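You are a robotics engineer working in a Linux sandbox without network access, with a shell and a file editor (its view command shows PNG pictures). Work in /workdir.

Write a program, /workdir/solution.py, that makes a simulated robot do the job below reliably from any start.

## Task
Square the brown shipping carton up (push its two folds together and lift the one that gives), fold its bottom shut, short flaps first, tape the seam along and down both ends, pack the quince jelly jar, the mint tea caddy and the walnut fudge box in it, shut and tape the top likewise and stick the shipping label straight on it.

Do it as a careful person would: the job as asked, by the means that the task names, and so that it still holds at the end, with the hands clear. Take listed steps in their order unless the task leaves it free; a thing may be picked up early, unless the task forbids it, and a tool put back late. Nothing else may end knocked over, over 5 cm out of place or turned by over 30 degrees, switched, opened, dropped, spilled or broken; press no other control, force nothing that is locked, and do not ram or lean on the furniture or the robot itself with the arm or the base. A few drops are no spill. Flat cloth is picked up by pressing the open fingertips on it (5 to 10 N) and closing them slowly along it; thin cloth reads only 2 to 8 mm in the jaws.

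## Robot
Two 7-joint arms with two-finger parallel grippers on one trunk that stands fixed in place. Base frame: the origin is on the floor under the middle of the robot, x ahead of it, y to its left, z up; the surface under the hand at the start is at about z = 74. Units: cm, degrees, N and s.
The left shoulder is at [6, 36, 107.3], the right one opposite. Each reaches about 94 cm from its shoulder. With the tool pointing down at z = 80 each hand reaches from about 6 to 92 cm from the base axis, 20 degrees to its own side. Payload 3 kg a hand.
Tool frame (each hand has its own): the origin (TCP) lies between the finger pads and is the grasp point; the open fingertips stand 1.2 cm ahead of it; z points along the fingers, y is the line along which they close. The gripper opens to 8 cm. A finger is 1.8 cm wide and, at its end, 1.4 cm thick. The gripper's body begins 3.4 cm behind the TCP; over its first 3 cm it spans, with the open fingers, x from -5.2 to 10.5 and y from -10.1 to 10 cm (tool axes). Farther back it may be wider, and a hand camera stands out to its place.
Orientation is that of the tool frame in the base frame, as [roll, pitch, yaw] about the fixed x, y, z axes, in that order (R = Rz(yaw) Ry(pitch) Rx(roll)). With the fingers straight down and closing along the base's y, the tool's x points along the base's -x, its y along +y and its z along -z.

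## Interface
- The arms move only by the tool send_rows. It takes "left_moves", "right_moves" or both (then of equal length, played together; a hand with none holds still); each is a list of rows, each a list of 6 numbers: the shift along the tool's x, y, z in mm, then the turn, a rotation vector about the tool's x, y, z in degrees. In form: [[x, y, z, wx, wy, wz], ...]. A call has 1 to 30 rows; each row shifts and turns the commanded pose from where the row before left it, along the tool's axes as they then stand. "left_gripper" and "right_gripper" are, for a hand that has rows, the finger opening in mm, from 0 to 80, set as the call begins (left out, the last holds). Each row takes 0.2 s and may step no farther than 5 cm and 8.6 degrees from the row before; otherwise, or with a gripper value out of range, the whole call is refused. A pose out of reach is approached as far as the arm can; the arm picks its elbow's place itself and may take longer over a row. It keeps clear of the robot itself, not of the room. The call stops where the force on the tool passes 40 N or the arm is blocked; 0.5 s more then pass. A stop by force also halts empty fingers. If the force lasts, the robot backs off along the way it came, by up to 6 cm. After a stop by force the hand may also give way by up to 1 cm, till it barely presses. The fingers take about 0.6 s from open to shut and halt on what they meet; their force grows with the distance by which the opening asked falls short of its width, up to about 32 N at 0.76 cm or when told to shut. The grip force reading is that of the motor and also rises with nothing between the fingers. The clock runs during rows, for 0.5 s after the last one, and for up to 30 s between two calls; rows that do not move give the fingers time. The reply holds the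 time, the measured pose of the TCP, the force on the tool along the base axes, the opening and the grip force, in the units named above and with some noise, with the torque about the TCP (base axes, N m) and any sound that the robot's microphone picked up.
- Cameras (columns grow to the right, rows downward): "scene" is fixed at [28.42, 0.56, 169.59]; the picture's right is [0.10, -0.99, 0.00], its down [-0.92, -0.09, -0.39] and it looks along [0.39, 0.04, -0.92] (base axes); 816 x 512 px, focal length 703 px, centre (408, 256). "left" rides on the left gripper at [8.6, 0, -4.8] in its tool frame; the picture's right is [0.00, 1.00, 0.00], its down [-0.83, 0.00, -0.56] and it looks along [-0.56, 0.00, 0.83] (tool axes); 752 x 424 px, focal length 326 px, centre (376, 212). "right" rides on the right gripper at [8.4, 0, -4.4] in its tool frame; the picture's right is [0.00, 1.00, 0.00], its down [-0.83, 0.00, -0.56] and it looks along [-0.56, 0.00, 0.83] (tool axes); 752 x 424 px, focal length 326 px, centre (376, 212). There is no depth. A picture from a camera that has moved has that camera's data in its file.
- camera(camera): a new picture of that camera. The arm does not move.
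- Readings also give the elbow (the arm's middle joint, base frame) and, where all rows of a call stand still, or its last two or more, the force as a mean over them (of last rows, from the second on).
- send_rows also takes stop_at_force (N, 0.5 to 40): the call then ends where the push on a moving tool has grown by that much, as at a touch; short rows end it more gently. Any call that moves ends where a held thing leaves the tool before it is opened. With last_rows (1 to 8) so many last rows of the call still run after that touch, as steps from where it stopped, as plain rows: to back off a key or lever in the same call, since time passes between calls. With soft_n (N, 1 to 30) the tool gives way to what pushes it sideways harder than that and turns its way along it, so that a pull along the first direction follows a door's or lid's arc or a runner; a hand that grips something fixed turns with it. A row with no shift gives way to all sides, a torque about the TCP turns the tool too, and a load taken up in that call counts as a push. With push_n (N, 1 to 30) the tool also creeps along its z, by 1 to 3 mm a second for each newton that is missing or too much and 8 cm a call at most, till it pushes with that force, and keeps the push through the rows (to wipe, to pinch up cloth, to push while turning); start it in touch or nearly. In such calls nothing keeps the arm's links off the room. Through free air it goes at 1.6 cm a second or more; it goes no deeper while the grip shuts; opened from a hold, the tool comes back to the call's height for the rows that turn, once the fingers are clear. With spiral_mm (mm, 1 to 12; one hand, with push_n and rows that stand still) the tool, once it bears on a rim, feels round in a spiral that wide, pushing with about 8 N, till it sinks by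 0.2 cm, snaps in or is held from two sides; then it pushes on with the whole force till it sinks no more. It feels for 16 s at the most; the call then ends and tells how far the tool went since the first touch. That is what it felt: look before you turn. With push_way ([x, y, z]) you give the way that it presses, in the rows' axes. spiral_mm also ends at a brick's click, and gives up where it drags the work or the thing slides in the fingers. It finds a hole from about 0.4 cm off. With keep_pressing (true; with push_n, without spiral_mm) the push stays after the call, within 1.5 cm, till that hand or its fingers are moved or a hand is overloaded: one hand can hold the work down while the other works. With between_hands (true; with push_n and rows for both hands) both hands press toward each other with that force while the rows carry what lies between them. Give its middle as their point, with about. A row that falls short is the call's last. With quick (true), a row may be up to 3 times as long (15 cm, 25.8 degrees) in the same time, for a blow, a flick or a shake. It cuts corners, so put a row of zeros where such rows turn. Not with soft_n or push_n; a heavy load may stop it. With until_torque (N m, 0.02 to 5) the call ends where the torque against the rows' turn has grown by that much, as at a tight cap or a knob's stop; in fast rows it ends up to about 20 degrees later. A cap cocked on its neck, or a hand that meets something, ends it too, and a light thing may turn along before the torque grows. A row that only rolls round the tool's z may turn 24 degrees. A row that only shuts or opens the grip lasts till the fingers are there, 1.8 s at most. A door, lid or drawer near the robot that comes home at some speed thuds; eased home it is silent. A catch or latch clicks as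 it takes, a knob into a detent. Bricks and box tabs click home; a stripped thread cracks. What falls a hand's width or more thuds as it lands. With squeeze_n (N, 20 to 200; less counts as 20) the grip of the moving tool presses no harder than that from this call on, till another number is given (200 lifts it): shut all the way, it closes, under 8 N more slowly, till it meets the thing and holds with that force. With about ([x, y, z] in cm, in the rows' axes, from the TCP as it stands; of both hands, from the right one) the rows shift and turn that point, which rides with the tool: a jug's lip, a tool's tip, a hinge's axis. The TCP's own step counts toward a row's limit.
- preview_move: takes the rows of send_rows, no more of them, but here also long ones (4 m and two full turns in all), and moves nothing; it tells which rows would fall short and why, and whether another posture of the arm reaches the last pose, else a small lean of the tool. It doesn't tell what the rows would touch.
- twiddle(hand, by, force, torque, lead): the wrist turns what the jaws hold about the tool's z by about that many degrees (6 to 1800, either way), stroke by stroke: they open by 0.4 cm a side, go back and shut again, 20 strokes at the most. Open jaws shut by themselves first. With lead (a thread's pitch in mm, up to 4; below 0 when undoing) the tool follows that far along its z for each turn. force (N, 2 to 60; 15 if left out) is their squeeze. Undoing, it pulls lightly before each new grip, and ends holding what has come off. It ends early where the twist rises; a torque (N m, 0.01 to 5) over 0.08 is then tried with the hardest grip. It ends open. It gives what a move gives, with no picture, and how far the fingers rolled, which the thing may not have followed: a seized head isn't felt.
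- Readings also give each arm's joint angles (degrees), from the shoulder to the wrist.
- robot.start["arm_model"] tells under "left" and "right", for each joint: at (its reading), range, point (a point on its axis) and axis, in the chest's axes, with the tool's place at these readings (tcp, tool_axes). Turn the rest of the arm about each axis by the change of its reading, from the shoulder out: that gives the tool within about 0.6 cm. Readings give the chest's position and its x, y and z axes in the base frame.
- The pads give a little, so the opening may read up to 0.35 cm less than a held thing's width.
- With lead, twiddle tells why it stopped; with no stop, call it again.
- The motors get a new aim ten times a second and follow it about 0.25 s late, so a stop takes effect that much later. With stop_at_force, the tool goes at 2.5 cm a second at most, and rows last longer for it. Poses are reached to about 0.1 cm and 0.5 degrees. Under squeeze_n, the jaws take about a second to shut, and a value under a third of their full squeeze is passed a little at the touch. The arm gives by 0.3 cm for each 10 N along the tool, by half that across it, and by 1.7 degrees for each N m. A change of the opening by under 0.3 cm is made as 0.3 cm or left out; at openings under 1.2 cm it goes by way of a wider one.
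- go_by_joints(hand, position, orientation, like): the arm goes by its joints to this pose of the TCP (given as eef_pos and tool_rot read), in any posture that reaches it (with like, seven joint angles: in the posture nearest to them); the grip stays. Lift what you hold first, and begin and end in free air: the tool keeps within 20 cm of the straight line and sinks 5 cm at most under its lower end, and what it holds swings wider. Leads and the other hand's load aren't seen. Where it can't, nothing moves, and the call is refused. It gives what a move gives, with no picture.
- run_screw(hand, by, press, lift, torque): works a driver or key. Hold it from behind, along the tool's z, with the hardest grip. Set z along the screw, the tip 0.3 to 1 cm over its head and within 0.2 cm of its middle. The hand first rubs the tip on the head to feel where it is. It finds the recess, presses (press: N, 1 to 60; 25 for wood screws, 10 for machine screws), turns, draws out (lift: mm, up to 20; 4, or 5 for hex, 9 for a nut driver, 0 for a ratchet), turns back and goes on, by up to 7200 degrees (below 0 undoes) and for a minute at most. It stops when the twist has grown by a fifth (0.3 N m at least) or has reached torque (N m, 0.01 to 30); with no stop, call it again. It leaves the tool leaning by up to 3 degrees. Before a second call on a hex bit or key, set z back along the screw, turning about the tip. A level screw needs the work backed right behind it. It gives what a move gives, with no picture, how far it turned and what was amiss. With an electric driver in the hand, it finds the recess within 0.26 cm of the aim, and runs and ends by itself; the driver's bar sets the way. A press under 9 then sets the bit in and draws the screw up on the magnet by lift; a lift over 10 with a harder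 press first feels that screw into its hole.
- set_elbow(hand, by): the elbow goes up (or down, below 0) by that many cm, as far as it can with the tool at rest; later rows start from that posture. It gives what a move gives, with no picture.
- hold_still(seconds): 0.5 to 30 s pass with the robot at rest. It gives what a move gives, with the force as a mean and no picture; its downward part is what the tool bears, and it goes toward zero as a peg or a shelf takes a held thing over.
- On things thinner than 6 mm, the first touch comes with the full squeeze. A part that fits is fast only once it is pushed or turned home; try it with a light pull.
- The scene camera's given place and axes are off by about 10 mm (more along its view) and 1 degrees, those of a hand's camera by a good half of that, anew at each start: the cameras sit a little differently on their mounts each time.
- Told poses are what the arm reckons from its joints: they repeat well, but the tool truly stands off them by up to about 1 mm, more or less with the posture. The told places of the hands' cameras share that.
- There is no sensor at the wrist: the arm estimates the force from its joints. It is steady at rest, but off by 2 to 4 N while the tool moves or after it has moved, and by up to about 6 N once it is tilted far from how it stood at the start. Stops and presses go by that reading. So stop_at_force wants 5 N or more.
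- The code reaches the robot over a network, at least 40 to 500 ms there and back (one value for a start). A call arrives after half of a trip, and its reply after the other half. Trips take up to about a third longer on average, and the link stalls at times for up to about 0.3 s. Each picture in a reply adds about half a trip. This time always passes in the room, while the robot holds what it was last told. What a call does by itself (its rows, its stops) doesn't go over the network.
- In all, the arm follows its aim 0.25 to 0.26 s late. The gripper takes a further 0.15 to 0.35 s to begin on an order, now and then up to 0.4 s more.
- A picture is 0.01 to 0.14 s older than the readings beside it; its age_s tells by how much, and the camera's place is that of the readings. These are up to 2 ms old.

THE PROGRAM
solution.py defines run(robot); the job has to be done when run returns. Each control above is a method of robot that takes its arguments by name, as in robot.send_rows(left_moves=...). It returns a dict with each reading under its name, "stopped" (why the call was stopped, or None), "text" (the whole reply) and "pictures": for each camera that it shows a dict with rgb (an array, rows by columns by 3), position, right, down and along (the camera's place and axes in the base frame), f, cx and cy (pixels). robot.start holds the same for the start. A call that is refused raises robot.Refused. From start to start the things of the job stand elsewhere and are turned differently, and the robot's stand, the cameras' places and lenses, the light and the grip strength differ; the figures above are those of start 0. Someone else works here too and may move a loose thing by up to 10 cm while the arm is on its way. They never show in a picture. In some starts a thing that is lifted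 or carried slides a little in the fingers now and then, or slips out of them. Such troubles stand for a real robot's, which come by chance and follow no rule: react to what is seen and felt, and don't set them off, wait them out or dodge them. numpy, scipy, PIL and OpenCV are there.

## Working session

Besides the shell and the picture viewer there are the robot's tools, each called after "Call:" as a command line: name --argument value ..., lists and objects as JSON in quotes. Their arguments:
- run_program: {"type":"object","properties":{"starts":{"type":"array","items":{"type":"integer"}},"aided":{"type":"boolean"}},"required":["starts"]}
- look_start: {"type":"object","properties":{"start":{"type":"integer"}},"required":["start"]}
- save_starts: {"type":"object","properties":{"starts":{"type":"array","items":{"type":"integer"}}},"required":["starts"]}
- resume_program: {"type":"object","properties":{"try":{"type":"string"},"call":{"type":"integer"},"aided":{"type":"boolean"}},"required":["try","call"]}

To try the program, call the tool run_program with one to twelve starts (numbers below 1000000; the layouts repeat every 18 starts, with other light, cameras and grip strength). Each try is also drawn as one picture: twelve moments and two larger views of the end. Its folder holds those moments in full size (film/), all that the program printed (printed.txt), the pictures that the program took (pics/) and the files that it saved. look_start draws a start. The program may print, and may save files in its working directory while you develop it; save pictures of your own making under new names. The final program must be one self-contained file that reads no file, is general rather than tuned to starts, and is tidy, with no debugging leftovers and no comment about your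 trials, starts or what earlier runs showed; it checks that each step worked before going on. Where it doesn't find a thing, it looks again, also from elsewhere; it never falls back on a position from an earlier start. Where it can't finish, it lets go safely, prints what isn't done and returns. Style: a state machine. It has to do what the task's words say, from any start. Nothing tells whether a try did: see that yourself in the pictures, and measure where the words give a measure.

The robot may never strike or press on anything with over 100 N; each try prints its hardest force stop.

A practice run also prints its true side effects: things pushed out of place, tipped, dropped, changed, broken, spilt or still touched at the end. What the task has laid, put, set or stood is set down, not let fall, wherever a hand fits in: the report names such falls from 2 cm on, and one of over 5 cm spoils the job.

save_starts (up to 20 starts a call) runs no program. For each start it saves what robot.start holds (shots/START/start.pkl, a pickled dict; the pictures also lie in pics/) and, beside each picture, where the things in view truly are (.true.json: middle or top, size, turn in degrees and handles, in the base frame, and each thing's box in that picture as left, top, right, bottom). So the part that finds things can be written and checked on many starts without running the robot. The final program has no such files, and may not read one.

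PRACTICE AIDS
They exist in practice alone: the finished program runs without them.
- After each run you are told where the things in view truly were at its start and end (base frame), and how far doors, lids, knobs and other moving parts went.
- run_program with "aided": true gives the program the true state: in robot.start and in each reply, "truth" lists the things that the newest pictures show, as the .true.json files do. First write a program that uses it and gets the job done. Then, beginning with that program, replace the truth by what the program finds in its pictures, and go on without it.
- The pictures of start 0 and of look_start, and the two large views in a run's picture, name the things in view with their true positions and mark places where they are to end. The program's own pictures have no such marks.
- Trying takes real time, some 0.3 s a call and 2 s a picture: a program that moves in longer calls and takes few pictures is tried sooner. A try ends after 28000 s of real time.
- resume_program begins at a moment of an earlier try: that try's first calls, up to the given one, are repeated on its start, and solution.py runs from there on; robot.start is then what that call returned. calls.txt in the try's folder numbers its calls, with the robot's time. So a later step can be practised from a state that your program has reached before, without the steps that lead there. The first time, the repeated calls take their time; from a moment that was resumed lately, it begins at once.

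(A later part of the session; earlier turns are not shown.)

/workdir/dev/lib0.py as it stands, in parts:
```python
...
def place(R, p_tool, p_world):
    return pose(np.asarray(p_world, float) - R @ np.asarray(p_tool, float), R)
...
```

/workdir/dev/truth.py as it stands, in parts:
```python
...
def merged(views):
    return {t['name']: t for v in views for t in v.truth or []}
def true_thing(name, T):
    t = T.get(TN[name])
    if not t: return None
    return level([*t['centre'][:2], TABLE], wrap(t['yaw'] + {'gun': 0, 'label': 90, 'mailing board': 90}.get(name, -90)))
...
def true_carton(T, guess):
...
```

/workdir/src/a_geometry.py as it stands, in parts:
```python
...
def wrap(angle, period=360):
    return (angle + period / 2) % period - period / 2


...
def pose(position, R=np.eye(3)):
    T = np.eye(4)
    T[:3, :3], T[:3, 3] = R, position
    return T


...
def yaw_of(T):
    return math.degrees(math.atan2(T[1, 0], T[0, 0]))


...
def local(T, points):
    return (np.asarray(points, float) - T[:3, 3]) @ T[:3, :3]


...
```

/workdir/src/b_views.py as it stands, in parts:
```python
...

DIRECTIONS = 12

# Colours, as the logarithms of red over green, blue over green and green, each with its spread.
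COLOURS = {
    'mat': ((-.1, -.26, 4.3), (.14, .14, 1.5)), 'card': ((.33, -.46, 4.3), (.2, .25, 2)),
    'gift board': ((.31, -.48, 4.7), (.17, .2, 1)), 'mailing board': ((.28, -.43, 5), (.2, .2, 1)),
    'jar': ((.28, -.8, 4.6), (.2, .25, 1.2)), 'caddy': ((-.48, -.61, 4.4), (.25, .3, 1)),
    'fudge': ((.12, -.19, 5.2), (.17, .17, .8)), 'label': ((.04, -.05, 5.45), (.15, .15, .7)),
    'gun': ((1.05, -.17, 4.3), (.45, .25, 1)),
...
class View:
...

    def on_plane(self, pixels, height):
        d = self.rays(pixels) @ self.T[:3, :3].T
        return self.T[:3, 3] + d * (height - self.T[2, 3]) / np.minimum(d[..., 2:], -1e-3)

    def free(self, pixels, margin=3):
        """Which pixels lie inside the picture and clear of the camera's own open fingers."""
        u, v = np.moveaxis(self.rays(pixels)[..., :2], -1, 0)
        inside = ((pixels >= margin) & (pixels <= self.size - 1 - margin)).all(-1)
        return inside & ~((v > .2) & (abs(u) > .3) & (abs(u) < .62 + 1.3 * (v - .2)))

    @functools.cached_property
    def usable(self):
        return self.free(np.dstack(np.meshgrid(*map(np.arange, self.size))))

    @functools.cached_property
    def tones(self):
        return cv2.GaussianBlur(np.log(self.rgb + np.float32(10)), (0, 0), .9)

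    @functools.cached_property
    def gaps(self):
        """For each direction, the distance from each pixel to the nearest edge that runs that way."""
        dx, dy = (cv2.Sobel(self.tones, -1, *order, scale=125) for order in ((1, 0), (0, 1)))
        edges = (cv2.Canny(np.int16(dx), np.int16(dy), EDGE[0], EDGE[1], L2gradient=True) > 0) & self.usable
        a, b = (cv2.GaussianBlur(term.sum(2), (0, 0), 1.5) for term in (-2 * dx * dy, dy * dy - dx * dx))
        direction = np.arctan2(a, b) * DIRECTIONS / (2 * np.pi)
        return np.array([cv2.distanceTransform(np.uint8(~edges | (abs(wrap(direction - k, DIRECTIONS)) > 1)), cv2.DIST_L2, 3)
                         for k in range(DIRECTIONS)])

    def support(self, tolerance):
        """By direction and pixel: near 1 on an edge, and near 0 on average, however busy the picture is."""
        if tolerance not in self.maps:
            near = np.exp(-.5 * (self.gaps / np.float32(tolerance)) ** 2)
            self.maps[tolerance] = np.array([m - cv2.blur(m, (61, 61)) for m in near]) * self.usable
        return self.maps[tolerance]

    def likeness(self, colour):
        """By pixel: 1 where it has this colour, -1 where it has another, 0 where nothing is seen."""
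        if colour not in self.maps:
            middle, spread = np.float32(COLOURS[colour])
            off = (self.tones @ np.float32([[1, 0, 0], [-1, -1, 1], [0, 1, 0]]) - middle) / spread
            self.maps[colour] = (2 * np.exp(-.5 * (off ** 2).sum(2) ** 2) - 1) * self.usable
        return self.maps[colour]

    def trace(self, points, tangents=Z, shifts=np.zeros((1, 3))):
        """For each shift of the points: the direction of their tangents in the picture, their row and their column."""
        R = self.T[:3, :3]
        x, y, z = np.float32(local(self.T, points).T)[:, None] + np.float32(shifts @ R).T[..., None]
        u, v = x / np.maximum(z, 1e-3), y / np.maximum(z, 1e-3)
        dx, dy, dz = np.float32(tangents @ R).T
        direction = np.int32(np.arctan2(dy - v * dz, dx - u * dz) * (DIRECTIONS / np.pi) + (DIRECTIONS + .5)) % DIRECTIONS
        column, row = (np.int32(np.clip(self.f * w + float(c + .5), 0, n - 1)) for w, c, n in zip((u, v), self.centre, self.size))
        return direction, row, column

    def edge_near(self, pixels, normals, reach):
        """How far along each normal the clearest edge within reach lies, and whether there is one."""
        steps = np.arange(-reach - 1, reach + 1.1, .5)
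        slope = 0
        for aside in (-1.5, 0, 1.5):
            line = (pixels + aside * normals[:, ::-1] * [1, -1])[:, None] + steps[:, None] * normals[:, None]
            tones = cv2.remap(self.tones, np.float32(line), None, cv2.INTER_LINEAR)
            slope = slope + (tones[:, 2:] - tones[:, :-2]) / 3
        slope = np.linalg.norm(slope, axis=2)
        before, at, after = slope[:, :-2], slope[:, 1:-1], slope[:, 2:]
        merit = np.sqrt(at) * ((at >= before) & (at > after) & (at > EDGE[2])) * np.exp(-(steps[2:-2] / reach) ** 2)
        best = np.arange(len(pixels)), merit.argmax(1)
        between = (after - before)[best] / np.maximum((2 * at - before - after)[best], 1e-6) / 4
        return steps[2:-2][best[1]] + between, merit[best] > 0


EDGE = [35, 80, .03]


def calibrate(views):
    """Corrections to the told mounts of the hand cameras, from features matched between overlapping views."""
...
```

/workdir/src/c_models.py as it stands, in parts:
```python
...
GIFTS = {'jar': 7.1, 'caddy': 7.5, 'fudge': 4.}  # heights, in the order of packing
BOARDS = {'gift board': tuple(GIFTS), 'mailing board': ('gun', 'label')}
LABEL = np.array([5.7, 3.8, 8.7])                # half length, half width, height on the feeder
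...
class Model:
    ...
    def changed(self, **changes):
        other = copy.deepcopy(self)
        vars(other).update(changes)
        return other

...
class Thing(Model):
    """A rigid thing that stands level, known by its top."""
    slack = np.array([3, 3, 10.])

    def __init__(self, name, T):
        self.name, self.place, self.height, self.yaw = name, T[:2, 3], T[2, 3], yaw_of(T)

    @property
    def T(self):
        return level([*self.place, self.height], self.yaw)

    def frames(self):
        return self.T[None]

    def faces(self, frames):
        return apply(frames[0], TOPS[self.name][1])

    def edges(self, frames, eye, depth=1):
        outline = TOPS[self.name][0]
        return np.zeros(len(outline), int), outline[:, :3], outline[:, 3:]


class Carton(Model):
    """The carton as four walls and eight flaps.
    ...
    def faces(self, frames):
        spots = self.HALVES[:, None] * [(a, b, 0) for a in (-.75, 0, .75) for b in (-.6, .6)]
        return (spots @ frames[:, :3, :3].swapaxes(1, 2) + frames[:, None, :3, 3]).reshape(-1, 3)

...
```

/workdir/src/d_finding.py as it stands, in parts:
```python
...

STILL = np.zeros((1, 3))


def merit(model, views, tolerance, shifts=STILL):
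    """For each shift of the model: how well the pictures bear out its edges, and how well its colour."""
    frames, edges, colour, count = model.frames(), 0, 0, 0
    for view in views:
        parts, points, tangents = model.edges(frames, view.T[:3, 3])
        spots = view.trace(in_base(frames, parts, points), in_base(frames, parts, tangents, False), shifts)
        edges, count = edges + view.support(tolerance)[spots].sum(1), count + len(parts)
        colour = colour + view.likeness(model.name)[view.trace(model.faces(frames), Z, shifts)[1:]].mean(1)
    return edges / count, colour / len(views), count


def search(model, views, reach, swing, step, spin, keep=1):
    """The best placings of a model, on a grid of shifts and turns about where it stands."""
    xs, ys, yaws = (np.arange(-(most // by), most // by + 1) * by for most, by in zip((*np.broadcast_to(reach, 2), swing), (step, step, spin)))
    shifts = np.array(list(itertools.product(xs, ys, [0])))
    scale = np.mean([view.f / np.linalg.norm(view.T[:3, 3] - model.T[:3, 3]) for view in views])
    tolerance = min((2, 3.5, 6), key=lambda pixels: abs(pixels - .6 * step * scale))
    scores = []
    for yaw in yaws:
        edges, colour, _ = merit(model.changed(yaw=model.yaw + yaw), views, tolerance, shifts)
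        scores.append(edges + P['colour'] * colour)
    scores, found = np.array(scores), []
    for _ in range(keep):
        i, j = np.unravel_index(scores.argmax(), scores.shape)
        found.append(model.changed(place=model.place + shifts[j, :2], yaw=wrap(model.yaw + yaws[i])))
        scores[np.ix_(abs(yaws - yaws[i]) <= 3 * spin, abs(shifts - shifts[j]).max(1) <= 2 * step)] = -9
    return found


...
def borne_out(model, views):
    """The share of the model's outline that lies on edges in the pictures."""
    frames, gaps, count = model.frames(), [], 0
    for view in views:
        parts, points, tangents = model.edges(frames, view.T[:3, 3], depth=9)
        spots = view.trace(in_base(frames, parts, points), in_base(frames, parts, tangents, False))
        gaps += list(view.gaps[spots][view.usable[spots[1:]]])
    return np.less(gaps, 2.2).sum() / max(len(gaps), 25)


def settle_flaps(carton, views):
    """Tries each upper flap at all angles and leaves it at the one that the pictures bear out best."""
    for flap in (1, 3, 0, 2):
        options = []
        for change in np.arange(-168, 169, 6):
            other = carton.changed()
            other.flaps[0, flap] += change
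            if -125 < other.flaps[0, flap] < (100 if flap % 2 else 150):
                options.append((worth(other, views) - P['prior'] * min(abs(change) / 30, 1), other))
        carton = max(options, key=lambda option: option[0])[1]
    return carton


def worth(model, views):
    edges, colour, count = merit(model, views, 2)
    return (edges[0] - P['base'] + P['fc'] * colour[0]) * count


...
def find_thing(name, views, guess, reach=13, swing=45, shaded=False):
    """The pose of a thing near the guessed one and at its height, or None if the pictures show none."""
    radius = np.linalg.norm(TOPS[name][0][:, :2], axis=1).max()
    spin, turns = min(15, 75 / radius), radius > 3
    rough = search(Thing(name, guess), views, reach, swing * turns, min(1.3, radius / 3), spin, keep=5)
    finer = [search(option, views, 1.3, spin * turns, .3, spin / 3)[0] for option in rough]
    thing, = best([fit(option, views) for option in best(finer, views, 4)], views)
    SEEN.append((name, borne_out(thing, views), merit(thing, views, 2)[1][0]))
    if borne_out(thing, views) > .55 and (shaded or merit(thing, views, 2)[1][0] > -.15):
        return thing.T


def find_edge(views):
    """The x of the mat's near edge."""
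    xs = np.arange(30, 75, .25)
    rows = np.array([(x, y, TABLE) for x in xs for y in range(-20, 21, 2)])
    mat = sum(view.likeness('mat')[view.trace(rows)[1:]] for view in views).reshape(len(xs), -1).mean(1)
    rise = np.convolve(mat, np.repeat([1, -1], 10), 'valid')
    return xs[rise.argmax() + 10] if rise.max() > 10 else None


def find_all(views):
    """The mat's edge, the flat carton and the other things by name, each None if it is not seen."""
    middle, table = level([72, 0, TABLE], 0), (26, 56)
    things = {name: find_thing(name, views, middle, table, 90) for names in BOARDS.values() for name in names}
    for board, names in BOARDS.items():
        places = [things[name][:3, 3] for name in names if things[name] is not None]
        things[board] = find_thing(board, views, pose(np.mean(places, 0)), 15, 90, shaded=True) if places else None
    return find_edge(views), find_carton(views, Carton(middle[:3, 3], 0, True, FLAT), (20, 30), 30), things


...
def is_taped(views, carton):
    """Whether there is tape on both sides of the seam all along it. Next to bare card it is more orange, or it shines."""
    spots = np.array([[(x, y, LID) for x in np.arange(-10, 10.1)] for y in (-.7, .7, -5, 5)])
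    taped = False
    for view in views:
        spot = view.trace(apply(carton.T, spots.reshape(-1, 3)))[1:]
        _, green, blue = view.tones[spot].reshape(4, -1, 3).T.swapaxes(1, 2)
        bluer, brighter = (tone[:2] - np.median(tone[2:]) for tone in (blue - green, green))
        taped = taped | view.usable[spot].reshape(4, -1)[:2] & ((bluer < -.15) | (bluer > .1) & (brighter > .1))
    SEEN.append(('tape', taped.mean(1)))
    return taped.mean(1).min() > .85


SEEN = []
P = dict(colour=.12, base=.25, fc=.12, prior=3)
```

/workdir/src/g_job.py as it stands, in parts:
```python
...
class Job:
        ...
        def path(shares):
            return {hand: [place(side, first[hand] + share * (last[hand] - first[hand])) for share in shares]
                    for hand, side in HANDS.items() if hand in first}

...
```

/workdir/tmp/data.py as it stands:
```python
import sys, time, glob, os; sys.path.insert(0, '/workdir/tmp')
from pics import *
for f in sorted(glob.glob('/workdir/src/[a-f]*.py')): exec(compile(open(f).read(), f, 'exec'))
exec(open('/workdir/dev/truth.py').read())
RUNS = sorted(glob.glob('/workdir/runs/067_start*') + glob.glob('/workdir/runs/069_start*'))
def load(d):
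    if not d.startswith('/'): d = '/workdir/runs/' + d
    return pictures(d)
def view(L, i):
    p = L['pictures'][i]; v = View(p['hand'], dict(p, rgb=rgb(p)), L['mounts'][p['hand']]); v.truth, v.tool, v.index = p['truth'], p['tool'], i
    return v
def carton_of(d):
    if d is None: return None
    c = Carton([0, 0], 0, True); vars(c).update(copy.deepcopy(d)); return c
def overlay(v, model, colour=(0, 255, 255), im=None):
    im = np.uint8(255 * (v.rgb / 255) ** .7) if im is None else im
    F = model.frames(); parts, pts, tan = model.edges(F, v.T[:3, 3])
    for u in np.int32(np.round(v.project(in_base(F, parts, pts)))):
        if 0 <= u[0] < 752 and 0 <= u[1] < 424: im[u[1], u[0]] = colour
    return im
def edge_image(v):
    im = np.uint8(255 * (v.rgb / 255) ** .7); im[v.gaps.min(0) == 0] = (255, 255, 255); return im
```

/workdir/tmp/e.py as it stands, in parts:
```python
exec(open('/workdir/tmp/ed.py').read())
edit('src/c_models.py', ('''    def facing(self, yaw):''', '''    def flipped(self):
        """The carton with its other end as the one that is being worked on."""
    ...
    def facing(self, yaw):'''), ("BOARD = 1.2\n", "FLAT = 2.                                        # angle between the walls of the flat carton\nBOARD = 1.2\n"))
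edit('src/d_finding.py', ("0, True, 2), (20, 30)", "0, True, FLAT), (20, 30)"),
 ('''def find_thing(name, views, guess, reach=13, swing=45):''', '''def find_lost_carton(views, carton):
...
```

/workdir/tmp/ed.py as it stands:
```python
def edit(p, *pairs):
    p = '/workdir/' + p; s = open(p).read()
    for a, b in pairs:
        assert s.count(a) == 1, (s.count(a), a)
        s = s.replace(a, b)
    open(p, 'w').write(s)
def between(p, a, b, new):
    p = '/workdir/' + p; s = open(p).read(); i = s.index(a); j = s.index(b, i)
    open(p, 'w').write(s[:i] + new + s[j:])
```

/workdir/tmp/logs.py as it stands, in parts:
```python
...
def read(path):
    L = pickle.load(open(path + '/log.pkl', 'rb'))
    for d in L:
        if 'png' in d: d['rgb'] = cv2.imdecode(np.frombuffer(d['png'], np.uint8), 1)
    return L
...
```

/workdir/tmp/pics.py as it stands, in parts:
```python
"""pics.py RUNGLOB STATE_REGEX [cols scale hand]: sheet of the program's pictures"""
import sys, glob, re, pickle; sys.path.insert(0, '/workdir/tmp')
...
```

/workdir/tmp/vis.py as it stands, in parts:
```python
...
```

```bash
cd /workdir && grep -n "SETBACK" runs/070_start30/trace.txt | cut -c1-170 | head -20; awk '/#33[0-9] |#34[0-9] |#35[0-3] /' runs/070_start30/trace.txt | cut -c1-230; cat tmp/legs.py
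```

```text
253:!! SETBACK pick_gift stopped in row 6 (left hand): the held thing left the tool; the commanded pose is now the measured one
376:!! SETBACK tape stopped in row 7 (left hand): the arm was blocked; the commanded pose is now the measured one
462:!! SETBACK take_label stopped in row 10 (right hand): the force on the tool passed its limit at 48 N (the readings are from after the stop); the commanded pose is now
479:!! SETBACK take_label the label is not where it can be seen
496:!! SETBACK take_label the label is not where it can be seen
513:!! SETBACK take_label the label is not where it can be seen
530:!! SETBACK take_label the label is not where it can be seen
548:!! SETBACK take_label the label is not where it can be seen
565:!! SETBACK take_label the label is not where it can be seen
 #330 981s tape:1237  L 51.8,-5.7,88.1 F-0,2,5 w8.00 q20,26,25,120,-80,32,110 e26 
 #331 983s tape:1238  L 51.8,-5.7,87.3 F1,0,6 w3.96 q20,26,24,120,-82,32,112 e26 
 #332 985s tape:1239  L 51.9,-5.6,85.9 F0,1,13 w3.94 q21,28,23,120,-84,32,114 e25 
 #333 987s tape:1240  R 80.5,-5.6,104.5 F-4,-0,-6 w2.20 q19,53,-18,67,107,90,72 e-29 
 #334 989s tape:1242  R 80.4,-5.7,96.2 F-4,-0,-5 w2.20 q19,62,-19,64,109,91,67 e-28 
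 #335 993s tape:1244  R 77.8,-5.6,96.3 F3,-1,-6 w2.21 q20,56,-18,75,108,92,61 e-28 rip 
 #336 996s tape:1245  R 77.7,-5.6,100.2 F2,-1,-5 w2.22 q22,52,-20,77,108,92,63 e-28 rip rip 
 #337 1002s tape:1251  R 75.1,-5.7,103.4 F-3,-2,-6 w2.20 q23,44,-20,85,106,91,60 e-28 
 #338 1004s tape:1253  R 75.1,-5.7,102.3 F-2,-1,-1 w2.20 q23,44,-19,85,106,91,60 e-28 rip STOP stopped in row 9 (right hand): the force on the tool changed by as much as was asked; the commanded pose now lies on the row's line, as
 #339 1006s tape:1254  L 51.8,-5.7,85.9 F0,-0,10 w4.01 q21,28,23,120,-84,32,113 e25 
 #340 1013s tape:1255  R 64.6,-5.7,102.3 F-2,-0,3 w2.20 q26,28,-18,111,103,89,49 e-29 rip rip rip 
 #341 1016s tape:1256  L 49.8,-5.6,89.5 F2,2,-1 w4.00 q20,22,26,124,-78,33,110 e26 
 #342 1019s tape:1257  L 52.0,31.0,113.0 F-0,-1,-1 w8.00 q0,-17,6,128,2,68,4 e35 
 #343 1026s tape:1258  R 54.0,-5.7,102.3 F-2,-1,1 w2.20 q28,14,-16,132,102,86,41 e-31 rip rip rip 
 #344 1028s tape:1259  R 54.0,-5.7,103.2 F-3,-2,-6 w2.20 q28,12,-16,132,102,86,42 e-31 
 #345 1034s tape:1260  R 38.0,-5.8,100.9 F-3,-1,-6 w2.20 q31,-5,-12,158,105,81,-20 e-35 
 #346 1037s tape:1261  L 65.4,-5.4,93.4 F1,-0,0 w6.00 q23,38,16,86,-16,54,45 e24 
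 #347 1040s tape:1262  L 65.5,-5.3,86.8 F1,0,-1 w6.00 q24,43,14,88,-18,47,46 e23 STOP stopped in row 7 (left hand): the arm was blocked; the commanded pose is now the measured one
 #348 1042s recover:1420  L 65.5,-5.3,86.8 F1,0,-1 w6.60 q24,43,14,88,-18,47,46 e23 
 #349 1046s recover:1422  L 65.3,-5.2,110.1 F2,-1,-2 w6.60 q24,30,16,74,-12,73,42 e25 
 #350 1049s recover:1422  R 38.0,-5.8,110.0 F-3,-1,-7 w2.20 q30,-21,-10,159,102,74,-5 e-39 snap 
 #351 1052s recover:1423  L 51.9,31.0,113.2 F2,-1,0 w8.00 q3,-17,3,128,1,69,5 e36 
 #352 1054s return_gun:1283  R 62.0,-20.0,113.0 F-4,-0,-7 w2.20 q17,13,-24,118,90,98,50 e-35 
 #353 1058s return_gun:1284  R 58.6,-47.5,92.2 F-1,0,-4 w2.20 q24,13,-36,129,12,41,-17 e-35 
import sys; sys.path.insert(0,'/workdir/tmp')
from vis import *
from pics import pictures, rgb
exec(open('/workdir/dev/truth.py').read())
ims=[];labels=[]
for d in sorted(glob.glob(f'/workdir/runs/{sys.argv[1]}*')):
    L=pictures(d)
    f=[f for f in L['finds'] if f['kind']=='carton' and f['state']=='spread_flaps']
    if not f: continue
    f=f[0]; c=Carton([0,0],0,False); vars(c).update(f['out']); c=c.facing(90)
    for k,s in ((0,1),(1,-1)):
        p=L['pictures'][f['views'][k]]; v=View(p['hand'],dict(p,rgb=rgb(p)),L['mounts'][p['hand']])
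        F=c.T@pose([11.35*s,0,0],np.column_stack([s*Y,-Z,-s*X]))
        ims.append(ortho(v,F,(-8,8),(-5,6.5),16,step=1)); labels.append(d[-2:]+p['hand'])
sheet(ims,6,1,labels=labels)
```

```bash
cd /workdir && grep -n "==\|SETBACK\|   >" runs/070_start20/trace.txt | cut -c1-190 | sed -n 40,130p
```

```text
171:== spread_flaps 0 after call 161
175:   > carton ST 63.8,-5.8 y84.2 s92 0,-2,0,0/90,90,90,90 sh0.84 t1  TRUE ST 63.8,-5.8 y84.0 s93 -0,-1,0,1/94,90,90,90
183:== spread_flaps 1 after call 173
185:   > carton ST 63.7,-5.9 y-5.6 s93 -0,-0,1,-0/90,90,90,90 sh0.79 t1  TRUE ST 63.7,-5.9 y-5.6 s93 -0,0,0,1/90,90,90,90
193:== spread_flaps 2 after call 183
195:   > carton ST 63.8,-5.8 y-5.6 s92 -0,-71,-1,-72/90,90,90,90 sh0.86 t1  TRUE ST 63.7,-5.8 y-5.8 s93 -0,-73,0,-72/90,90,90,90
196:== pick_gift 0 after call 186
198:   > jar 80.8,21.2,74.0 y-12.3 sh0.86 col0.95  TRUE 80.8,21.1 y-21.0 t0
200:   > jar 80.8,21.2,74.0 y-37.5 sh0.72 col0.96  TRUE 80.8,21.1 y-21.0 t0
202:   > jar 80.8,21.2,74.0 y-28.8 sh0.83 col0.96  TRUE 80.8,21.1 y-21.0 t0
204:   > jar 80.8,21.2,74.0 y-41.4 sh0.81 col0.96  TRUE 80.8,21.1 y-21.0 t0
205:!! SETBACK pick_gift the jar is not where it can be seen
206:== recover 0 after call 194
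212:== pick_gift 1 after call 199
214:   > jar 80.8,21.2,74.0 y-53.6 sh0.86 col0.95  TRUE 80.8,21.1 y-21.0 t0
216:   > jar 80.8,21.2,74.0 y-65.7 sh0.81 col0.95  TRUE 80.8,21.1 y-21.0 t0
218:   > jar 80.8,21.2,74.0 y-65.7 sh0.83 col0.95  TRUE 80.8,21.1 y-21.0 t0
223:== put_gift 0 after call 209
225:   > carton ST 63.8,-5.8 y-5.5 s92 1,-72,-1,-72/90,90,90,90 sh0.84 t0  TRUE ST 63.7,-5.8 y-5.7 s93 -0,-73,0,-72/90,90,90,90
231:== check_gift 0 after call 216
233:!! SETBACK check_gift a pose was out of reach
234:== recover 0 after call 217
237:!! SETBACK recover a pose was out of reach
238:== recover 0 after call 219
241:!! SETBACK recover a pose was out of reach
242:== recover 0 after call 221
245:!! SETBACK recover a pose was out of reach
246:== check_gift 1 after call 223
248:!! SETBACK check_gift a pose was out of reach
249:== recover 1 after call 224
252:!! SETBACK recover a pose was out of reach
253:== recover 1 after call 226
256:!! SETBACK recover a pose was out of reach
257:== recover 1 after call 228
260:!! SETBACK recover a pose was out of reach
261:== check_gift 2 after call 230
263:!! SETBACK check_gift a pose was out of reach
264:== recover 2 after call 231
267:!! SETBACK recover a pose was out of reach
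268:== recover 2 after call 233
271:!! SETBACK recover a pose was out of reach
272:== recover 2 after call 235
275:!! SETBACK recover a pose was out of reach
276:== check_gift 3 after call 237
278:!! SETBACK check_gift a pose was out of reach
279:== recover 3 after call 238
282:!! SETBACK recover a pose was out of reach
283:== recover 3 after call 240
286:!! SETBACK recover a pose was out of reach
287:== recover 3 after call 242
290:!! SETBACK recover a pose was out of reach
291:== check_gift 4 after call 244
293:!! SETBACK check_gift a pose was out of reach
294:== recover 4 after call 245
297:!! SETBACK recover a pose was out of reach
298:== recover 4 after call 247
301:!! SETBACK recover a pose was out of reach
302:== recover 4 after call 249
305:!! SETBACK recover a pose was out of reach
306:== check_gift 5 after call 251
308:   > jar 64.2,-1.7,73.3 y-22.6 sh1.00 col0.88  TRUE 64.1,-1.8 y-6.0 t0
309:== pick_gift 0 after call 253
311:   > caddy 71.9,24.6,74.0 y-6.5 sh0.92 col0.83  TRUE 71.9,24.6 y-21.0 t0
316:== put_gift 0 after call 259
318:   > carton ST 63.8,-5.8 y-5.5 s92 1,-73,-1,-72/90,90,90,90 sh0.77 t0  TRUE ST 63.8,-5.8 y-5.8 s93 -0,-73,0,-72/90,90,90,90
324:== check_gift 0 after call 266
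326:   > caddy 69.8,-4.8,73.3 y-13.6 sh1.00 col0.18  TRUE 69.6,-4.8 y-6.0 t0
327:== pick_gift 0 after call 268
329:   > fudge 63.1,28.0,74.0 y-21.3 sh1.00 col0.80  TRUE 63.1,28.0 y-21.0 t0
334:== put_gift 0 after call 274
336:   > carton ST 63.8,-5.9 y-5.6 s92 -0,-73,-1,-69/90,90,90,90 sh0.81 t0  TRUE ST 63.8,-5.8 y-5.6 s93 -2,-73,0,-72/90,90,90,90
342:== check_gift 0 after call 281
344:!! SETBACK check_gift a pose was out of reach
345:== recover 0 after call 282
348:!! SETBACK recover a pose was out of reach
349:== recover 0 after call 284
352:!! SETBACK recover a pose was out of reach
353:== recover 0 after call 286
356:!! SETBACK recover a pose was out of reach
357:== check_gift 1 after call 288
359:!! SETBACK check_gift a pose was out of reach
360:== recover 1 after call 289
363:!! SETBACK recover a pose was out of reach
364:== recover 1 after call 291
367:!! SETBACK recover a pose was out of reach
368:== recover 1 after call 293
371:!! SETBACK recover a pose was out of reach
372:== check_gift 2 after call 295
374:!! SETBACK check_gift a pose was out of reach
375:== recover 2 after call 296
378:!! SETBACK recover a pose was out of reach
```

```bash
cd /workdir && grep -h "tape:126[0-4]" runs/070_start{20,27,30}/trace.txt | cut -c1-130; grep -l "blocked" runs/06[5-9]*/trace.txt runs/070*/trace.txt; grep -h "blocked" runs/06[0-9]*/trace.txt | grep -v SETBACK | cut -c1-200; ls runs/070_start30 runs/070_start30/film; sed -n 345,349p runs/070_start30/calls.txt | cut -c1-300
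```

```text
 #119 351s tape:1260  R 42.0,-3.9,108.3 F1,2,-6 w2.21 q10,-14,12,155,113,75,-9 e-34 
 #120 354s tape:1261  L 69.1,-6.2,100.8 F-0,-1,-0 w5.99 q36,40,-2,70,-2,65,30 e21 
 #121 357s tape:1262  L 69.2,-6.2,93.9 F1,-1,-0 w5.99 q34,43,1,75,-4,57,31 e20 
 #122 359s tape:1263  L 69.2,-6.2,93.2 F-2,-1,7 w5.99 q34,44,1,75,-4,56,32 e20 
 #123 362s tape:1264  R 35.7,-3.4,102.5 F-1,2,-6 w2.30 q12,-14,15,164,121,77,-39 e-34 
 #413 1095s tape:1260  R 42.3,-3.6,100.7 F1,2,-5 w2.21 q32,-1,-10,153,114,78,-21 e-33 
 #414 1099s tape:1261  L 69.3,-6.0,93.4 F1,-1,-1 w5.99 q27,44,11,75,-12,57,35 e22 
 #415 1101s tape:1262  L 69.4,-6.0,86.7 F-1,-1,0 w5.99 q27,50,10,76,-13,51,36 e21 
 #416 1103s tape:1263  L 69.5,-6.1,85.8 F-3,-0,8 w5.96 q27,50,9,76,-13,50,36 e21 
 #417 1107s tape:1264  R 36.0,-3.0,94.9 F2,1,-6 w2.32 q33,4,-7,160,120,82,-52 e-31 
 #121 333s tape:1260  R 37.7,3.9,108.1 F-0,-3,-7 w2.20 q18,-11,17,152,120,71,-10 e-33 
 #122 335s tape:1261  L 64.8,4.2,100.9 F0,2,0 w5.98 q16,22,15,99,-11,55,36 e29 
 #123 337s tape:1262  L 64.9,4.3,93.9 F1,2,-0 w5.98 q16,27,14,103,-13,46,38 e28 
 #124 339s tape:1263  L 65.0,4.2,93.2 F-2,2,9 w5.98 q16,28,14,103,-13,45,37 e28 
 #125 343s tape:1264  R 31.4,3.9,102.4 F-1,-2,-6 w2.34 q20,-10,21,160,128,74,-40 e-32 
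 #330 905s tape:1260  R 38.0,4.6,100.8 F1,-2,-8 w2.20 q16,2,19,150,122,73,-22 e-31 
 #331 907s tape:1261  L 65.0,4.7,93.4 F-0,1,2 w5.98 q12,28,18,103,-16,46,38 e29 
 #332 909s tape:1262  L 65.2,4.7,86.6 F1,1,1 w5.98 q14,35,15,104,-18,39,40 e28 
 #333 911s tape:1263  L 65.1,4.7,85.8 F-4,4,10 w5.95 q14,35,15,104,-19,38,40 e28 
 #334 915s tape:1264  R 31.8,4.6,95.0 F-1,-3,-6 w2.38 q19,7,21,156,128,77,-53 e-29 
 #123 373s tape:1260  R 37.7,-6.4,108.2 F-2,-1,-6 w2.21 q11,-20,8,160,105,81,-7 e-36 
 #124 377s tape:1261  L 64.9,-6.0,100.7 F0,-0,-1 w6.00 q28,33,10,83,-10,61,42 e23 
 #125 379s tape:1262  L 64.9,-6.0,94.0 F2,0,0 w6.00 q29,37,9,87,-12,53,44 e23 
 #126 381s tape:1263  L 65.0,-6.0,93.2 F-0,-2,9 w6.00 q29,37,9,87,-12,52,44 e22 
 #127 385s tape:1264  R 31.4,-6.5,102.4 F-3,-1,-4 w2.33 q12,-19,10,170,110,83,-37 e-35 
 #345 1034s tape:1260  R 38.0,-5.8,100.9 F-3,-1,-6 w2.20 q31,-5,-12,158,105,81,-20 e-35 
 #346 1037s tape:1261  L 65.4,-5.4,93.4 F1,-0,0 w6.00 q23,38,16,86,-16,54,45 e24 
 #347 1040s tape:1262  L 65.5,-5.3,86.8 F1,0,-1 w6.00 q24,43,14,88,-18,47,46 e23 STOP stopped in row 7 (left hand): the arm was bl
 #393 1172s tape:1260  R 37.9,-5.9,100.9 F-2,-1,-6 w2.21 q6,-6,12,159,106,83,-19 e-34 
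 #394 1175s tape:1261  L 65.3,-5.3,93.2 F1,0,1 w6.00 q32,37,4,87,-8,53,41 e22 
 #395 1178s tape:1262  L 65.3,-5.2,86.4 F1,0,1 w6.00 q33,42,3,88,-8,46,41 e21 
 #396 1180s tape:1263  L 65.4,-5.2,85.8 F-5,5,13 w5.95 q33,43,3,88,-8,45,41 e21 
 #397 1184s tape:1264  R 31.6,-6.0,95.2 F-2,0,-6 w2.31 q7,-0,14,166,110,85,-52 e-33 
runs/070_start30/trace.txt
runs/070_start30:
calls.txt
film
film.png
log.pkl
pics
printed.txt
solution.py
trace.txt

runs/070_start30/film:
00_0s.png
01_37s.png
02_91s.png
03_144s.png
04_218s.png
05_312s.png
06_493s.png
07_688s.png
08_854s.png
09_1004s.png
10_1240s.png
11_1430s.png
345 1034.0 s send_rows
346 1037.1 s send_rows
347 1039.7 s send_rows
348 1042.3 s send_rows
349 1046.5 s send_rows
```

```bash
cd /workdir && sed -n 223,246p runs/070_start20/trace.txt | cut -c1-260; sed -n 1,30p runs/070_start30/trace.txt | grep ">" | cut -c1-200
cat > tmp/tb.py <<'E'
exec(open('/workdir/tmp/data.py').read())
for d in sorted(glob.glob('/workdir/runs/0[67][079]_start*')):
    if not d[-12:].lstrip('s/').startswith(('067','069','070')) or not os.path.exists(d+'/log.pkl'): continue
    L = pickle.load(open(d+'/log.pkl','rb'))
    M = {t['name']: t for p in L['pictures'][:8] for t in p['truth'] or []}
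    if 'mailing board' not in M: continue
    B, G = true_thing('mailing board', M), true_thing('gift board', M)
    f = lambda B, n: '%s %s' % (np.round(local(B, true_thing(n, M)[:3, 3])[:2], 1), round(wrap(yaw_of(true_thing(n, M)) - yaw_of(B))))
    print(d[-7:], np.round(B[:2,3],1), round(yaw_of(B)), 'gun', f(B,'gun'), 'label', f(B,'label'), '|', np.round(G[:2,3],1), round(yaw_of(G)), *[f(G,n) for n in GIFTS])
E
python3 tmp/tb.py
```

```text
== put_gift 0 after call 209
 #210 590s look:917  R 55.1,-21.1,109.0 F-1,1,-2 w8.01 q31,-9,-14,126,0,60,-44 e-36 
   > carton ST 63.8,-5.8 y-5.5 s92 1,-72,-1,-72/90,90,90,90 sh0.84 t0  TRUE ST 63.7,-5.8 y-5.7 s93 -0,-73,0,-72/90,90,90,90
 #212 595s put_gift:1332  L 64.0,-1.7,99.5 F0,-0,-3 w5.32 q34,33,2,82,-12,72,-56 e22 
 #213 602s put_gift:1333  L 64.1,-1.6,85.1 F0,-1,-2 w5.32 q34,43,2,86,-14,57,-52 e20 
 #214 605s put_gift:1333  L 64.2,-1.6,80.5 F1,-0,2 w5.32 q34,48,1,85,-14,53,-51 e20 
 #215 608s put_gift:1337  L 64.2,-1.6,80.5 F1,-1,-0 w6.22 q34,48,1,85,-14,53,-52 e20 
 #216 613s put_gift:1339  L 64.0,-1.6,99.7 F1,-2,-2 w6.22 q33,33,3,82,-13,72,-55 e22 
== check_gift 0 after call 216
 #217 616s look:917  L 64.0,-3.7,102.6 F1,-1,-1 w8.01 q32,61,0,26,6,114,5 e19  left hand out of reach, approached as far as the arm can: row 11 (row 11: the arm is stretched; short by 0.3 cm and 3.0 degrees)
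!! SETBACK check_gift a pose was out of reach
== recover 0 after call 217
 #218 618s recover:1420  L 64.0,-3.8,102.6 F1,-1,-1 w8.01 q32,61,0,26,6,114,5 e19 
 #219 619s recover:1422  L 64.1,-3.8,102.7 F1,-0,-1 w8.01 q32,61,0,26,6,114,5 e19  left hand out of reach, approached as far as the arm can: row 1 (row 1: the arm is stretched; short by 1.4 cm and 0.0 degrees)
!! SETBACK recover a pose was out of reach
== recover 0 after call 219
 #220 621s recover:1420  L 64.1,-3.8,102.7 F1,-0,-1 w8.01 q32,61,0,26,6,114,5 e19 
 #221 622s recover:1422  L 64.0,-3.7,103.0 F1,0,-1 w8.01 q32,60,1,28,5,113,5 e19  left hand out of reach, approached as far as the arm can: row 1 (row 1: the arm is stretched; short by 1.3 cm and 0.0 degrees)
!! SETBACK recover a pose was out of reach
== recover 0 after call 221
 #222 624s recover:1420  L 64.0,-3.7,103.0 F1,-0,-1 w8.01 q32,60,1,28,5,113,6 e19 
 #223 625s recover:1422  L 64.0,-3.8,103.1 F1,0,-1 w8.01 q32,60,1,28,5,113,6 e19  left hand out of reach, approached as far as the arm can: row 1 (row 1: the arm is stretched; short by 1.4 cm and 0.0 degrees)
!! SETBACK recover a pose was out of reach
== check_gift 1 after call 223
   > jar 54.7,23.5,74.0 y12.6 sh0.92 col0.70  TRUE 54.6,23.6 y-178.0 t0
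   > caddy 64.2,23.9,74.0 y-6.1 sh0.94 col0.81  TRUE 64.1,23.9 y-178.0 t0
   > fudge 73.7,24.2,74.0 y2.3 sh0.89 col0.85  TRUE 73.6,24.3 y-178.0 t0
   > gun 62.8,-46.2,74.0 y-3.6 sh0.91 col0.20  TRUE 62.6,-46.0 y-4.0 t0
   > label 72.2,-34.4,74.0 y-4.5 sh0.97 col0.84  TRUE 72.0,-34.3 y-4.0 t0
   > gift board 64.2,23.9,74.0 y2.1 sh0.84 col0.04  TRUE 64.1,24.0 y-178.0 t0
   > mailing board 53.0,-40.2,74.0 y-4.4 sh0.59 col-0.02  TRUE 64.5,-40.9 y-4.0 t0
   > carton LY 64.3,-6.0 y0.3 s2 0,0,0,0/0,0,0,0 sh0.77 t3  TRUE LY 64.2,-6.0 y-0.0 s2 0,0,-0,0/0,0,-0,0
   > carton LY 64.3,-6.0 y0.1 s2 0,0,0,0/0,0,0,0 sh0.72 t1  TRUE LY 64.2,-6.0 y-0.0 s2 0,0,-0,0/0,0,0,0
   > carton LY 50.1,-3.7 y-0.4 s2 0,0,0,0/0,0,0,0 sh0.75 t1  TRUE LY 50.0,-3.7 y-0.7 s2 0,0,-0,0/0,0,0,0
_start0 [ 64.3 -29.5] 4 gun [-1.5 -5.2] 0 label [6.9 7.2] 0 | [72.4 34.5] -7 [ 9.5 -0. ] 0 [0. 0.] 0 [-9.6  0. ] 0
_start2 [ 71.2 -41.1] -8 gun [-1.5 -5.2] 0 label [7.  7.2] 0 | [71.9 24.6] -21 [ 9.6 -0.1] 0 [0. 0.] 0 [-9.4  0. ] 0
_start6 [ 70.6 -42.1] 0 gun [-1.5 -5.1] 0 label [7.1 7.2] 0 | [69.3 24.3] 169 [9.5 0. ] 0 [0. 0.] 0 [-9.5 -0. ] 0
_start9 [ 65.9 -31.7] 1 gun [-1.5 -5.2] 0 label [6.9 7.2] 0 | [63.5 33.4] 172 [9.6 0. ] 0 [0. 0.] 0 [-9.5 -0.1] 0
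start19 [ 71.5 -40.3] -5 gun [-1.5 -5.1] 0 label [7.  7.1] 0 | [68.3 22.7] 177 [9.5 0.1] 0 [0. 0.] 0 [-9.5  0. ] 0
start21 [ 64.9 -35.8] -10 gun [-1.4 -5.1] 0 label [7.  7.2] 0 | [64.  27.2] -173 [9.5 0. ] 0 [0. 0.] 0 [-9.6 -0.1] 0
start22 [ 66.9 -30.5] 4 gun [-1.5 -5.1] 0 label [6.9 7.2] 0 | [63.9 31.3] -170 [ 9.5 -0.2] 0 [0. 0.] 0 [-9.4  0. ] 0
start23 [ 69.8 -38.6] 2 gun [-1.4 -5.2] 0 label [7.1 7.2] 0 | [71.3 23.9] -173 [9.5 0. ] 0 [0. 0.] 0 [-9.5 -0. ] 0
start25 [ 63.9 -45.2] 6 gun [-1.4 -5.2] 0 label [7.1 7.1] 0 | [64.3 20.4] 155 [9.5 0. ] 0 [0. 0.] 0 [-9.5 -0. ] 0
start26 [ 65.3 -35.5] 0 gun [-1.5 -5.2] 0 label [7.  7.1] 0 | [61.4 26.8] 6 [9.6 0. ] 0 [0. 0.] 0 [-9.5 -0. ] 0
start28 [ 63.4 -35.2] -1 gun [-1.5 -5.2] 0 label [7.  7.1] 0 | [63.4 26.6] 177 [ 9.4 -0. ] 0 [0. 0.] 0 [-9.5  0.1] 0
start32 [ 70.5 -44.6] -4 gun [-1.4 -5.2] 0 label [6.9 7.2] 0 | [69.2 19.7] -180 [ 9.5 -0. ] 0 [0. 0.] 0 [-9.5 -0.1] 0
start33 [ 76.2 -40.4] -5 gun [-1.6 -5.2] 0 label [7.  7.1] 0 | [70.7 23.8] 166 [ 9.5 -0. ] 0 [0. 0.] 0 [-9.5  0. ] 0
start35 [ 74.  -25.4] -2 gun [-1.5 -5.2] 0 label [7.1 7.2] 0 | [71.1 37. ] -11 [ 9.5 -0.1] 0 [0. 0.] 0 [-9.5 -0. ] 0
start20 [ 71.2 -41.1] -8 gun [-1.5 -5.2] 0 label [7.  7.2] 0 | [71.9 24.6] -21 [ 9.6 -0.1] 0 [0. 0.] 0 [-9.4  0. ] 0
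start27 [ 65.9 -31.7] 1 gun [-1.5 -5.2] 0 label [6.9 7.2] 0 | [63.5 33.4] 172 [9.6 0. ] 0 [0. 0.] 0 [-9.5 -0.1] 0
start30 [ 64.5 -40.9] -4 gun [-1.5 -5.2] 0 label [7.  7.1] 0 | [64.1 24. ] -178 [9.5 0.1] 0 [0.  0.1] 0 [-9.5  0. ] 0
```

```bash
cd /workdir && grep -h "out of reach," runs/06[79]*/trace.txt runs/070*/trace.txt | grep -v "recover:\|look:917" | cut -c1-260 | head; grep -c "out of reach," runs/06[79]*/trace.txt | grep -v ":0"; grep -rn "out of reach" --include=printed.txt runs | cut -c1-500 | head -5; sed -n 296,308p runs/070_start20/trace.txt | cut -c1-250
```

```text
runs/065_start17/printed.txt:1:0 [0.1 0.2] [0.  0.2] 1 [0.1 0.3] [0.  0.3] SHORT ['left hand out of reach, approached as far as the arm can: row 8 (row 8: joint 5 at its end (1 is at the should', 'right hand out of reach, approached as far as the arm can: row 8 (row 8: joint 5 at its end (1 is at the shoul']
runs/065_start17/printed.txt:2:2 [0. 0.] [0. 0.] 3 [0.1 0.3] [0.1 0.4] SHORT ['left hand out of reach, approached as far as the arm can: row 3 (row 3: joint 7 at its end (1 is at the should']
runs/065_start17/printed.txt:3:SHORT ['left hand out of reach, approached as far as the arm can: row 2 (row 2: joint 7 at its end (1 is at the should']
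runs/065_start17/printed.txt:4:SHORT ['left hand out of reach, approached as far as the arm can: row 1 (row 1: joint 7 at its end (1 is at the should']
runs/065_start4/printed.txt:1:0 [0.  0.3] [0.  0.1] 1 [0.1 0.5] [0.1 0.3] SHORT ['left hand out of reach, approached as far as the arm can: row 8 (row 8: joint 5 at its end (1 is at the should', 'right hand out of reach, approached as far as the arm can: row 8 (row 8: joint 5 at its end (1 is at the shoul']
 #247 662s recover:1422  L 63.8,-3.5,104.4 F0,0,-0 w8.01 q29,59,8,28,2,114,14 e20  left hand out of reach, approached as far as the arm can: row 1 (row 1: the arm is stretched; short by 1.4 cm and 0.0 degrees)
!! SETBACK recover a pose was out of reach
== recover 4 after call 247
 #248 664s recover:1420  L 63.8,-3.5,104.4 F0,0,-0 w8.01 q29,59,8,28,2,114,14 e20 
 #249 665s recover:1422  L 63.8,-3.5,104.5 F0,-0,-0 w8.01 q29,59,8,29,2,114,14 e20  left hand out of reach, approached as far as the arm can: row 1 (row 1: the arm is stretched; short by 1.4 cm and 0.0 degrees)
!! SETBACK recover a pose was out of reach
== recover 4 after call 249
 #250 667s recover:1420  L 63.8,-3.5,104.5 F-0,-0,-0 w8.01 q29,59,8,29,2,114,14 e20 
 #251 668s recover:1422  L 63.7,-3.4,104.7 F-0,-0,0 w8.01 q29,58,8,29,2,114,14 e20  left hand out of reach, approached as far as the arm can: row 1 (row 1: the arm is stretched; short by 1.4 cm and 0.0 degrees)
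!! SETBACK recover a pose was out of reach
== check_gift 5 after call 251
 #252 670s look:917  L 63.7,-3.5,104.6 F0,-0,0 w8.01 q29,59,9,28,2,114,15 e20  left hand out of reach, approached as far as the arm can: row 1 (row 1: the arm is stretched; short by 0.9 cm and 5.0 degrees)
   > jar 64.2,-1.7,73.3 y-22.6 sh1.00 col0.88  TRUE 64.1,-1.8 y-6.0 t0
```

```bash
cd /workdir && cp -r src /tmp/src_070 && cat > /tmp/e1.py <<'E'
exec(open('/workdir/tmp/ed.py').read())
between('src/b_views.py', "    def on_plane(", "    def free(", "")
between('src/b_views.py', "    @functools.cached_property\n    def usable", "    def trace(", '''    @functools.cached_property
    def usable(self):
        return np.array([self.free(np.column_stack(np.broadcast_arrays(np.arange(self.size[0]), row))) for row in range(self.size[1])])

    @functools.cached_property
    def tones(self):
        return cv2.GaussianBlur(np.log(self.rgb + np.float32(10)), (0, 0), .9)

    @functools.cached_property
    def gaps(self):
        """For each direction, the distance in tenths of a pixel from each pixel to the nearest edge that runs that way."""
        dx, dy = (cv2.Sobel(self.tones, -1, *order, scale=125) for order in ((1, 0), (0, 1)))
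        edges = (cv2.Canny(np.int16(dx), np.int16(dy), 35, 80, L2gradient=True) > 0) & self.usable
        a, b = (cv2.GaussianBlur(term.sum(2), (0, 0), 1.5) for term in (-2 * dx * dy, dy * dy - dx * dx))
        direction = np.arctan2(a, b) * DIRECTIONS / (2 * np.pi)
        clear = (np.uint8(~edges | (abs(wrap(direction - k, DIRECTIONS)) > 1)) for k in range(DIRECTIONS))
        return np.array([cv2.convertScaleAbs(cv2.distanceTransform(mask, cv2.DIST_L2, 3).clip(0, 25), alpha=10) for mask in clear])

    def support(self, tolerance, direction, row, column):
        """Near 1 on an edge that runs in this direction, and near 0 on average, however busy the picture is."""
        near = np.exp(-.5 * (np.arange(256, dtype=np.float32) / (10 * tolerance)) ** 2)
        if tolerance not in self.maps:
            self.maps[tolerance] = np.array([cv2.blur(near[gaps], (61, 61))[::8, ::8].copy() for gaps in self.gaps])
        return (near[self.gaps[direction, row, column]] - self.maps[tolerance][direction, row >> 3, column >> 3]) * self.usable[row, column]

    def likeness(self, colour, points, shifts=STILL):
        """For each shift of the points: 1 where they have this colour, -1 where they have another, 0 where they are not seen."""
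        if colour not in self.maps:
            middle, spread = np.float32(COLOURS[colour])
            off = (self.tones @ np.float32([[1, 0, 0], [-1, -1, 1], [0, 1, 0]]) - middle) / spread
            self.maps[colour] = np.int8((200 * np.exp(-.5 * (off ** 2).sum(2) ** 2) - 100) * self.usable)
        return self.maps[colour][self.trace(points, Z, shifts)[1:]] / 100

''')
edit('src/b_views.py', ("shifts=np.zeros((1, 3))", "shifts=STILL"), ("DIRECTIONS = 12\n", "DIRECTIONS = 12\nSTILL = np.zeros((1, 3))\n"),
     ("(at > EDGE[2])", "(at > .03)"), ("\n\nEDGE = [35, 80, .03]\n", ""))
edit('src/c_models.py', ('''    slack = np.array([3, 3, 10.])

    def __init__(self, name, T):
        self.name, self.place, self.height, self.yaw = name, T[:2, 3], T[2, 3], yaw_of(T)
''', '''
    def __init__(self, name, T):
        self.name, self.place, self.height, self.yaw = name, T[:2, 3], T[2, 3], yaw_of(T)
        self.slack = np.array([3, 3, 10. * (name not in ROUND)])
'''), ("BOARDS = {", "ROUND = 'jar', 'caddy'\nBOARDS = {"))
edit('src/d_finding.py', ("STILL = np.zeros((1, 3))\n\n\n", ""),
  ("view.support(tolerance)[spots].sum(1)", "view.support(tolerance, *spots).sum(1)"),
  ("view.likeness(model.name)[view.trace(model.faces(frames), Z, shifts)[1:]].mean(1)", "view.likeness(model.name, model.faces(frames), shifts).mean(1)"),
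  ('''        edges, colour, _ = merit(model.changed(yaw=model.yaw + yaw), views, tolerance, shifts)
        scores.append(edges + P['colour'] * colour)
''', '''        turned = model.changed(yaw=model.yaw + yaw)
        merits = (merit(turned, views, tolerance, some) for some in np.array_split(shifts, 1 + len(shifts) // 1000))
        scores.append(np.concatenate([edges + .12 * colour for edges, colour, _ in merits]))
'''), ("np.less(gaps, 2.2)", "np.less(gaps, 22)"), ("P['prior']", "3"), ("P['base'] + P['fc'] * colour[0]", ".25 + .12 * colour[0]"),
  ("view.likeness('mat')[view.trace(rows)[1:]]", "view.likeness('mat', rows)"),
  ("    SEEN.append((name, borne_out(thing, views), merit(thing, views, 2)[1][0]))\n", ""), ("    SEEN.append(('tape', taped.mean(1)))\n", ""),
  ("\n\nSEEN = []\nP = dict(colour=.12, base=.25, fc=.12, prior=3)\n", ""),
  ("pose(np.mean(places, 0)), 15, 90", "pose(np.mean(places, 0)), 5.5, 90"),
  ("spin, turns = min(15, 75 / radius), radius > 3", "spin, turns = min(15, 75 / radius), name not in ROUND"))
E
python3 /tmp/e1.py && cat > tmp/ta.py <<'E'
exec(open('/workdir/tmp/data.py').read())
import resource
part, n = int(sys.argv[1]), int(sys.argv[2])
if len(sys.argv) > 3: RUNS = sorted(glob.glob('/workdir/runs/' + sys.argv[3]))
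for d in RUNS[part::n]:
    L = load(d); vs = [view(L, i) for i in range(8)]; t = time.time()
    edge, c, things = find_all(vs); t = time.time() - t; M = merged(vs); tc = true_carton(M, Carton([0, 0], 0, True, 2))
    s = '%s t%.0f edge %.1f carton %s' % (d[-7:], t, edge - tc.place[0] + 18, c and np.round([*(c.place - tc.place), c.yaw - tc.yaw, borne_out(c, vs)], 2))
    for name, T in things.items():
        U = true_thing(name, M)
        s += ' | %s %s' % (name[:4], T is not None and '%.1f %.2f' % (np.linalg.norm(T[:2, 3] - U[:2, 3]), borne_out(Thing(name, T), vs)))
    print(s, resource.getrusage(0).ru_maxrss // 1024, 'MB', flush=True); del vs
E
export OMP_NUM_THREADS=1; (python3 tmp/ta.py 0 1 '070_start[23][07]' &  python3 tmp/ta.py 0 4; wait)
```

```text
_start0 t13 edge 0.3 carton [-0.02  0.05  0.21  0.76] | jar 0.3 0.83 | cadd 0.3 0.84 | fudg 0.2 0.89 | gun 0.1 0.91 | labe 0.0 0.97 | gift 0.3 0.77 | mail 0.1 0.70 214 MB
start20 t14 edge 0.0 carton [0.04 0.03 0.11 0.77] | jar 0.0 0.95 | cadd 0.1 0.91 | fudg 0.0 0.96 | gun 0.1 0.89 | labe 0.1 0.95 | gift 0.1 0.82 | mail 0.1 0.78 214 MB
start19 t12 edge 0.1 carton [-0.04  0.03  0.16  0.81] | jar 0.1 0.93 | cadd 0.0 0.85 | fudg 0.0 0.80 | gun 0.2 0.88 | labe 0.1 0.95 | gift 0.1 0.79 | mail 0.1 0.73 218 MB
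start27 t13 edge 0.1 carton [-0.1   0.04  0.25  0.76] | jar 0.1 0.89 | cadd 0.1 0.94 | fudg 0.2 0.90 | gun 0.1 0.92 | labe 0.1 0.97 | gift 0.1 0.83 | mail 0.1 0.69 219 MB
start25 t12 edge 0.3 carton [0.03 0.02 0.48 0.75] | jar 0.1 0.94 | cadd 0.0 0.93 | fudg 0.0 0.93 | gun 0.1 0.95 | labe 0.1 0.97 | gift 0.0 0.80 | mail 0.3 0.68 218 MB
start30 t12 edge 0.3 carton [ 0.08 -0.02  0.29  0.77] | jar 0.1 0.91 | cadd 0.1 0.97 | fudg 0.1 0.89 | gun 0.3 0.91 | labe 0.2 0.97 | gift 0.2 0.84 | mail 0.3 0.68 222 MB
start33 t12 edge 0.3 carton [ 0.15 -0.05  0.27  0.83] | jar 0.1 0.95 | cadd 0.1 0.84 | fudg 0.1 0.89 | gun 0.3 0.91 | labe 0.2 0.94 | gift 0.1 0.84 | mail 0.2 0.74 218 MB
```

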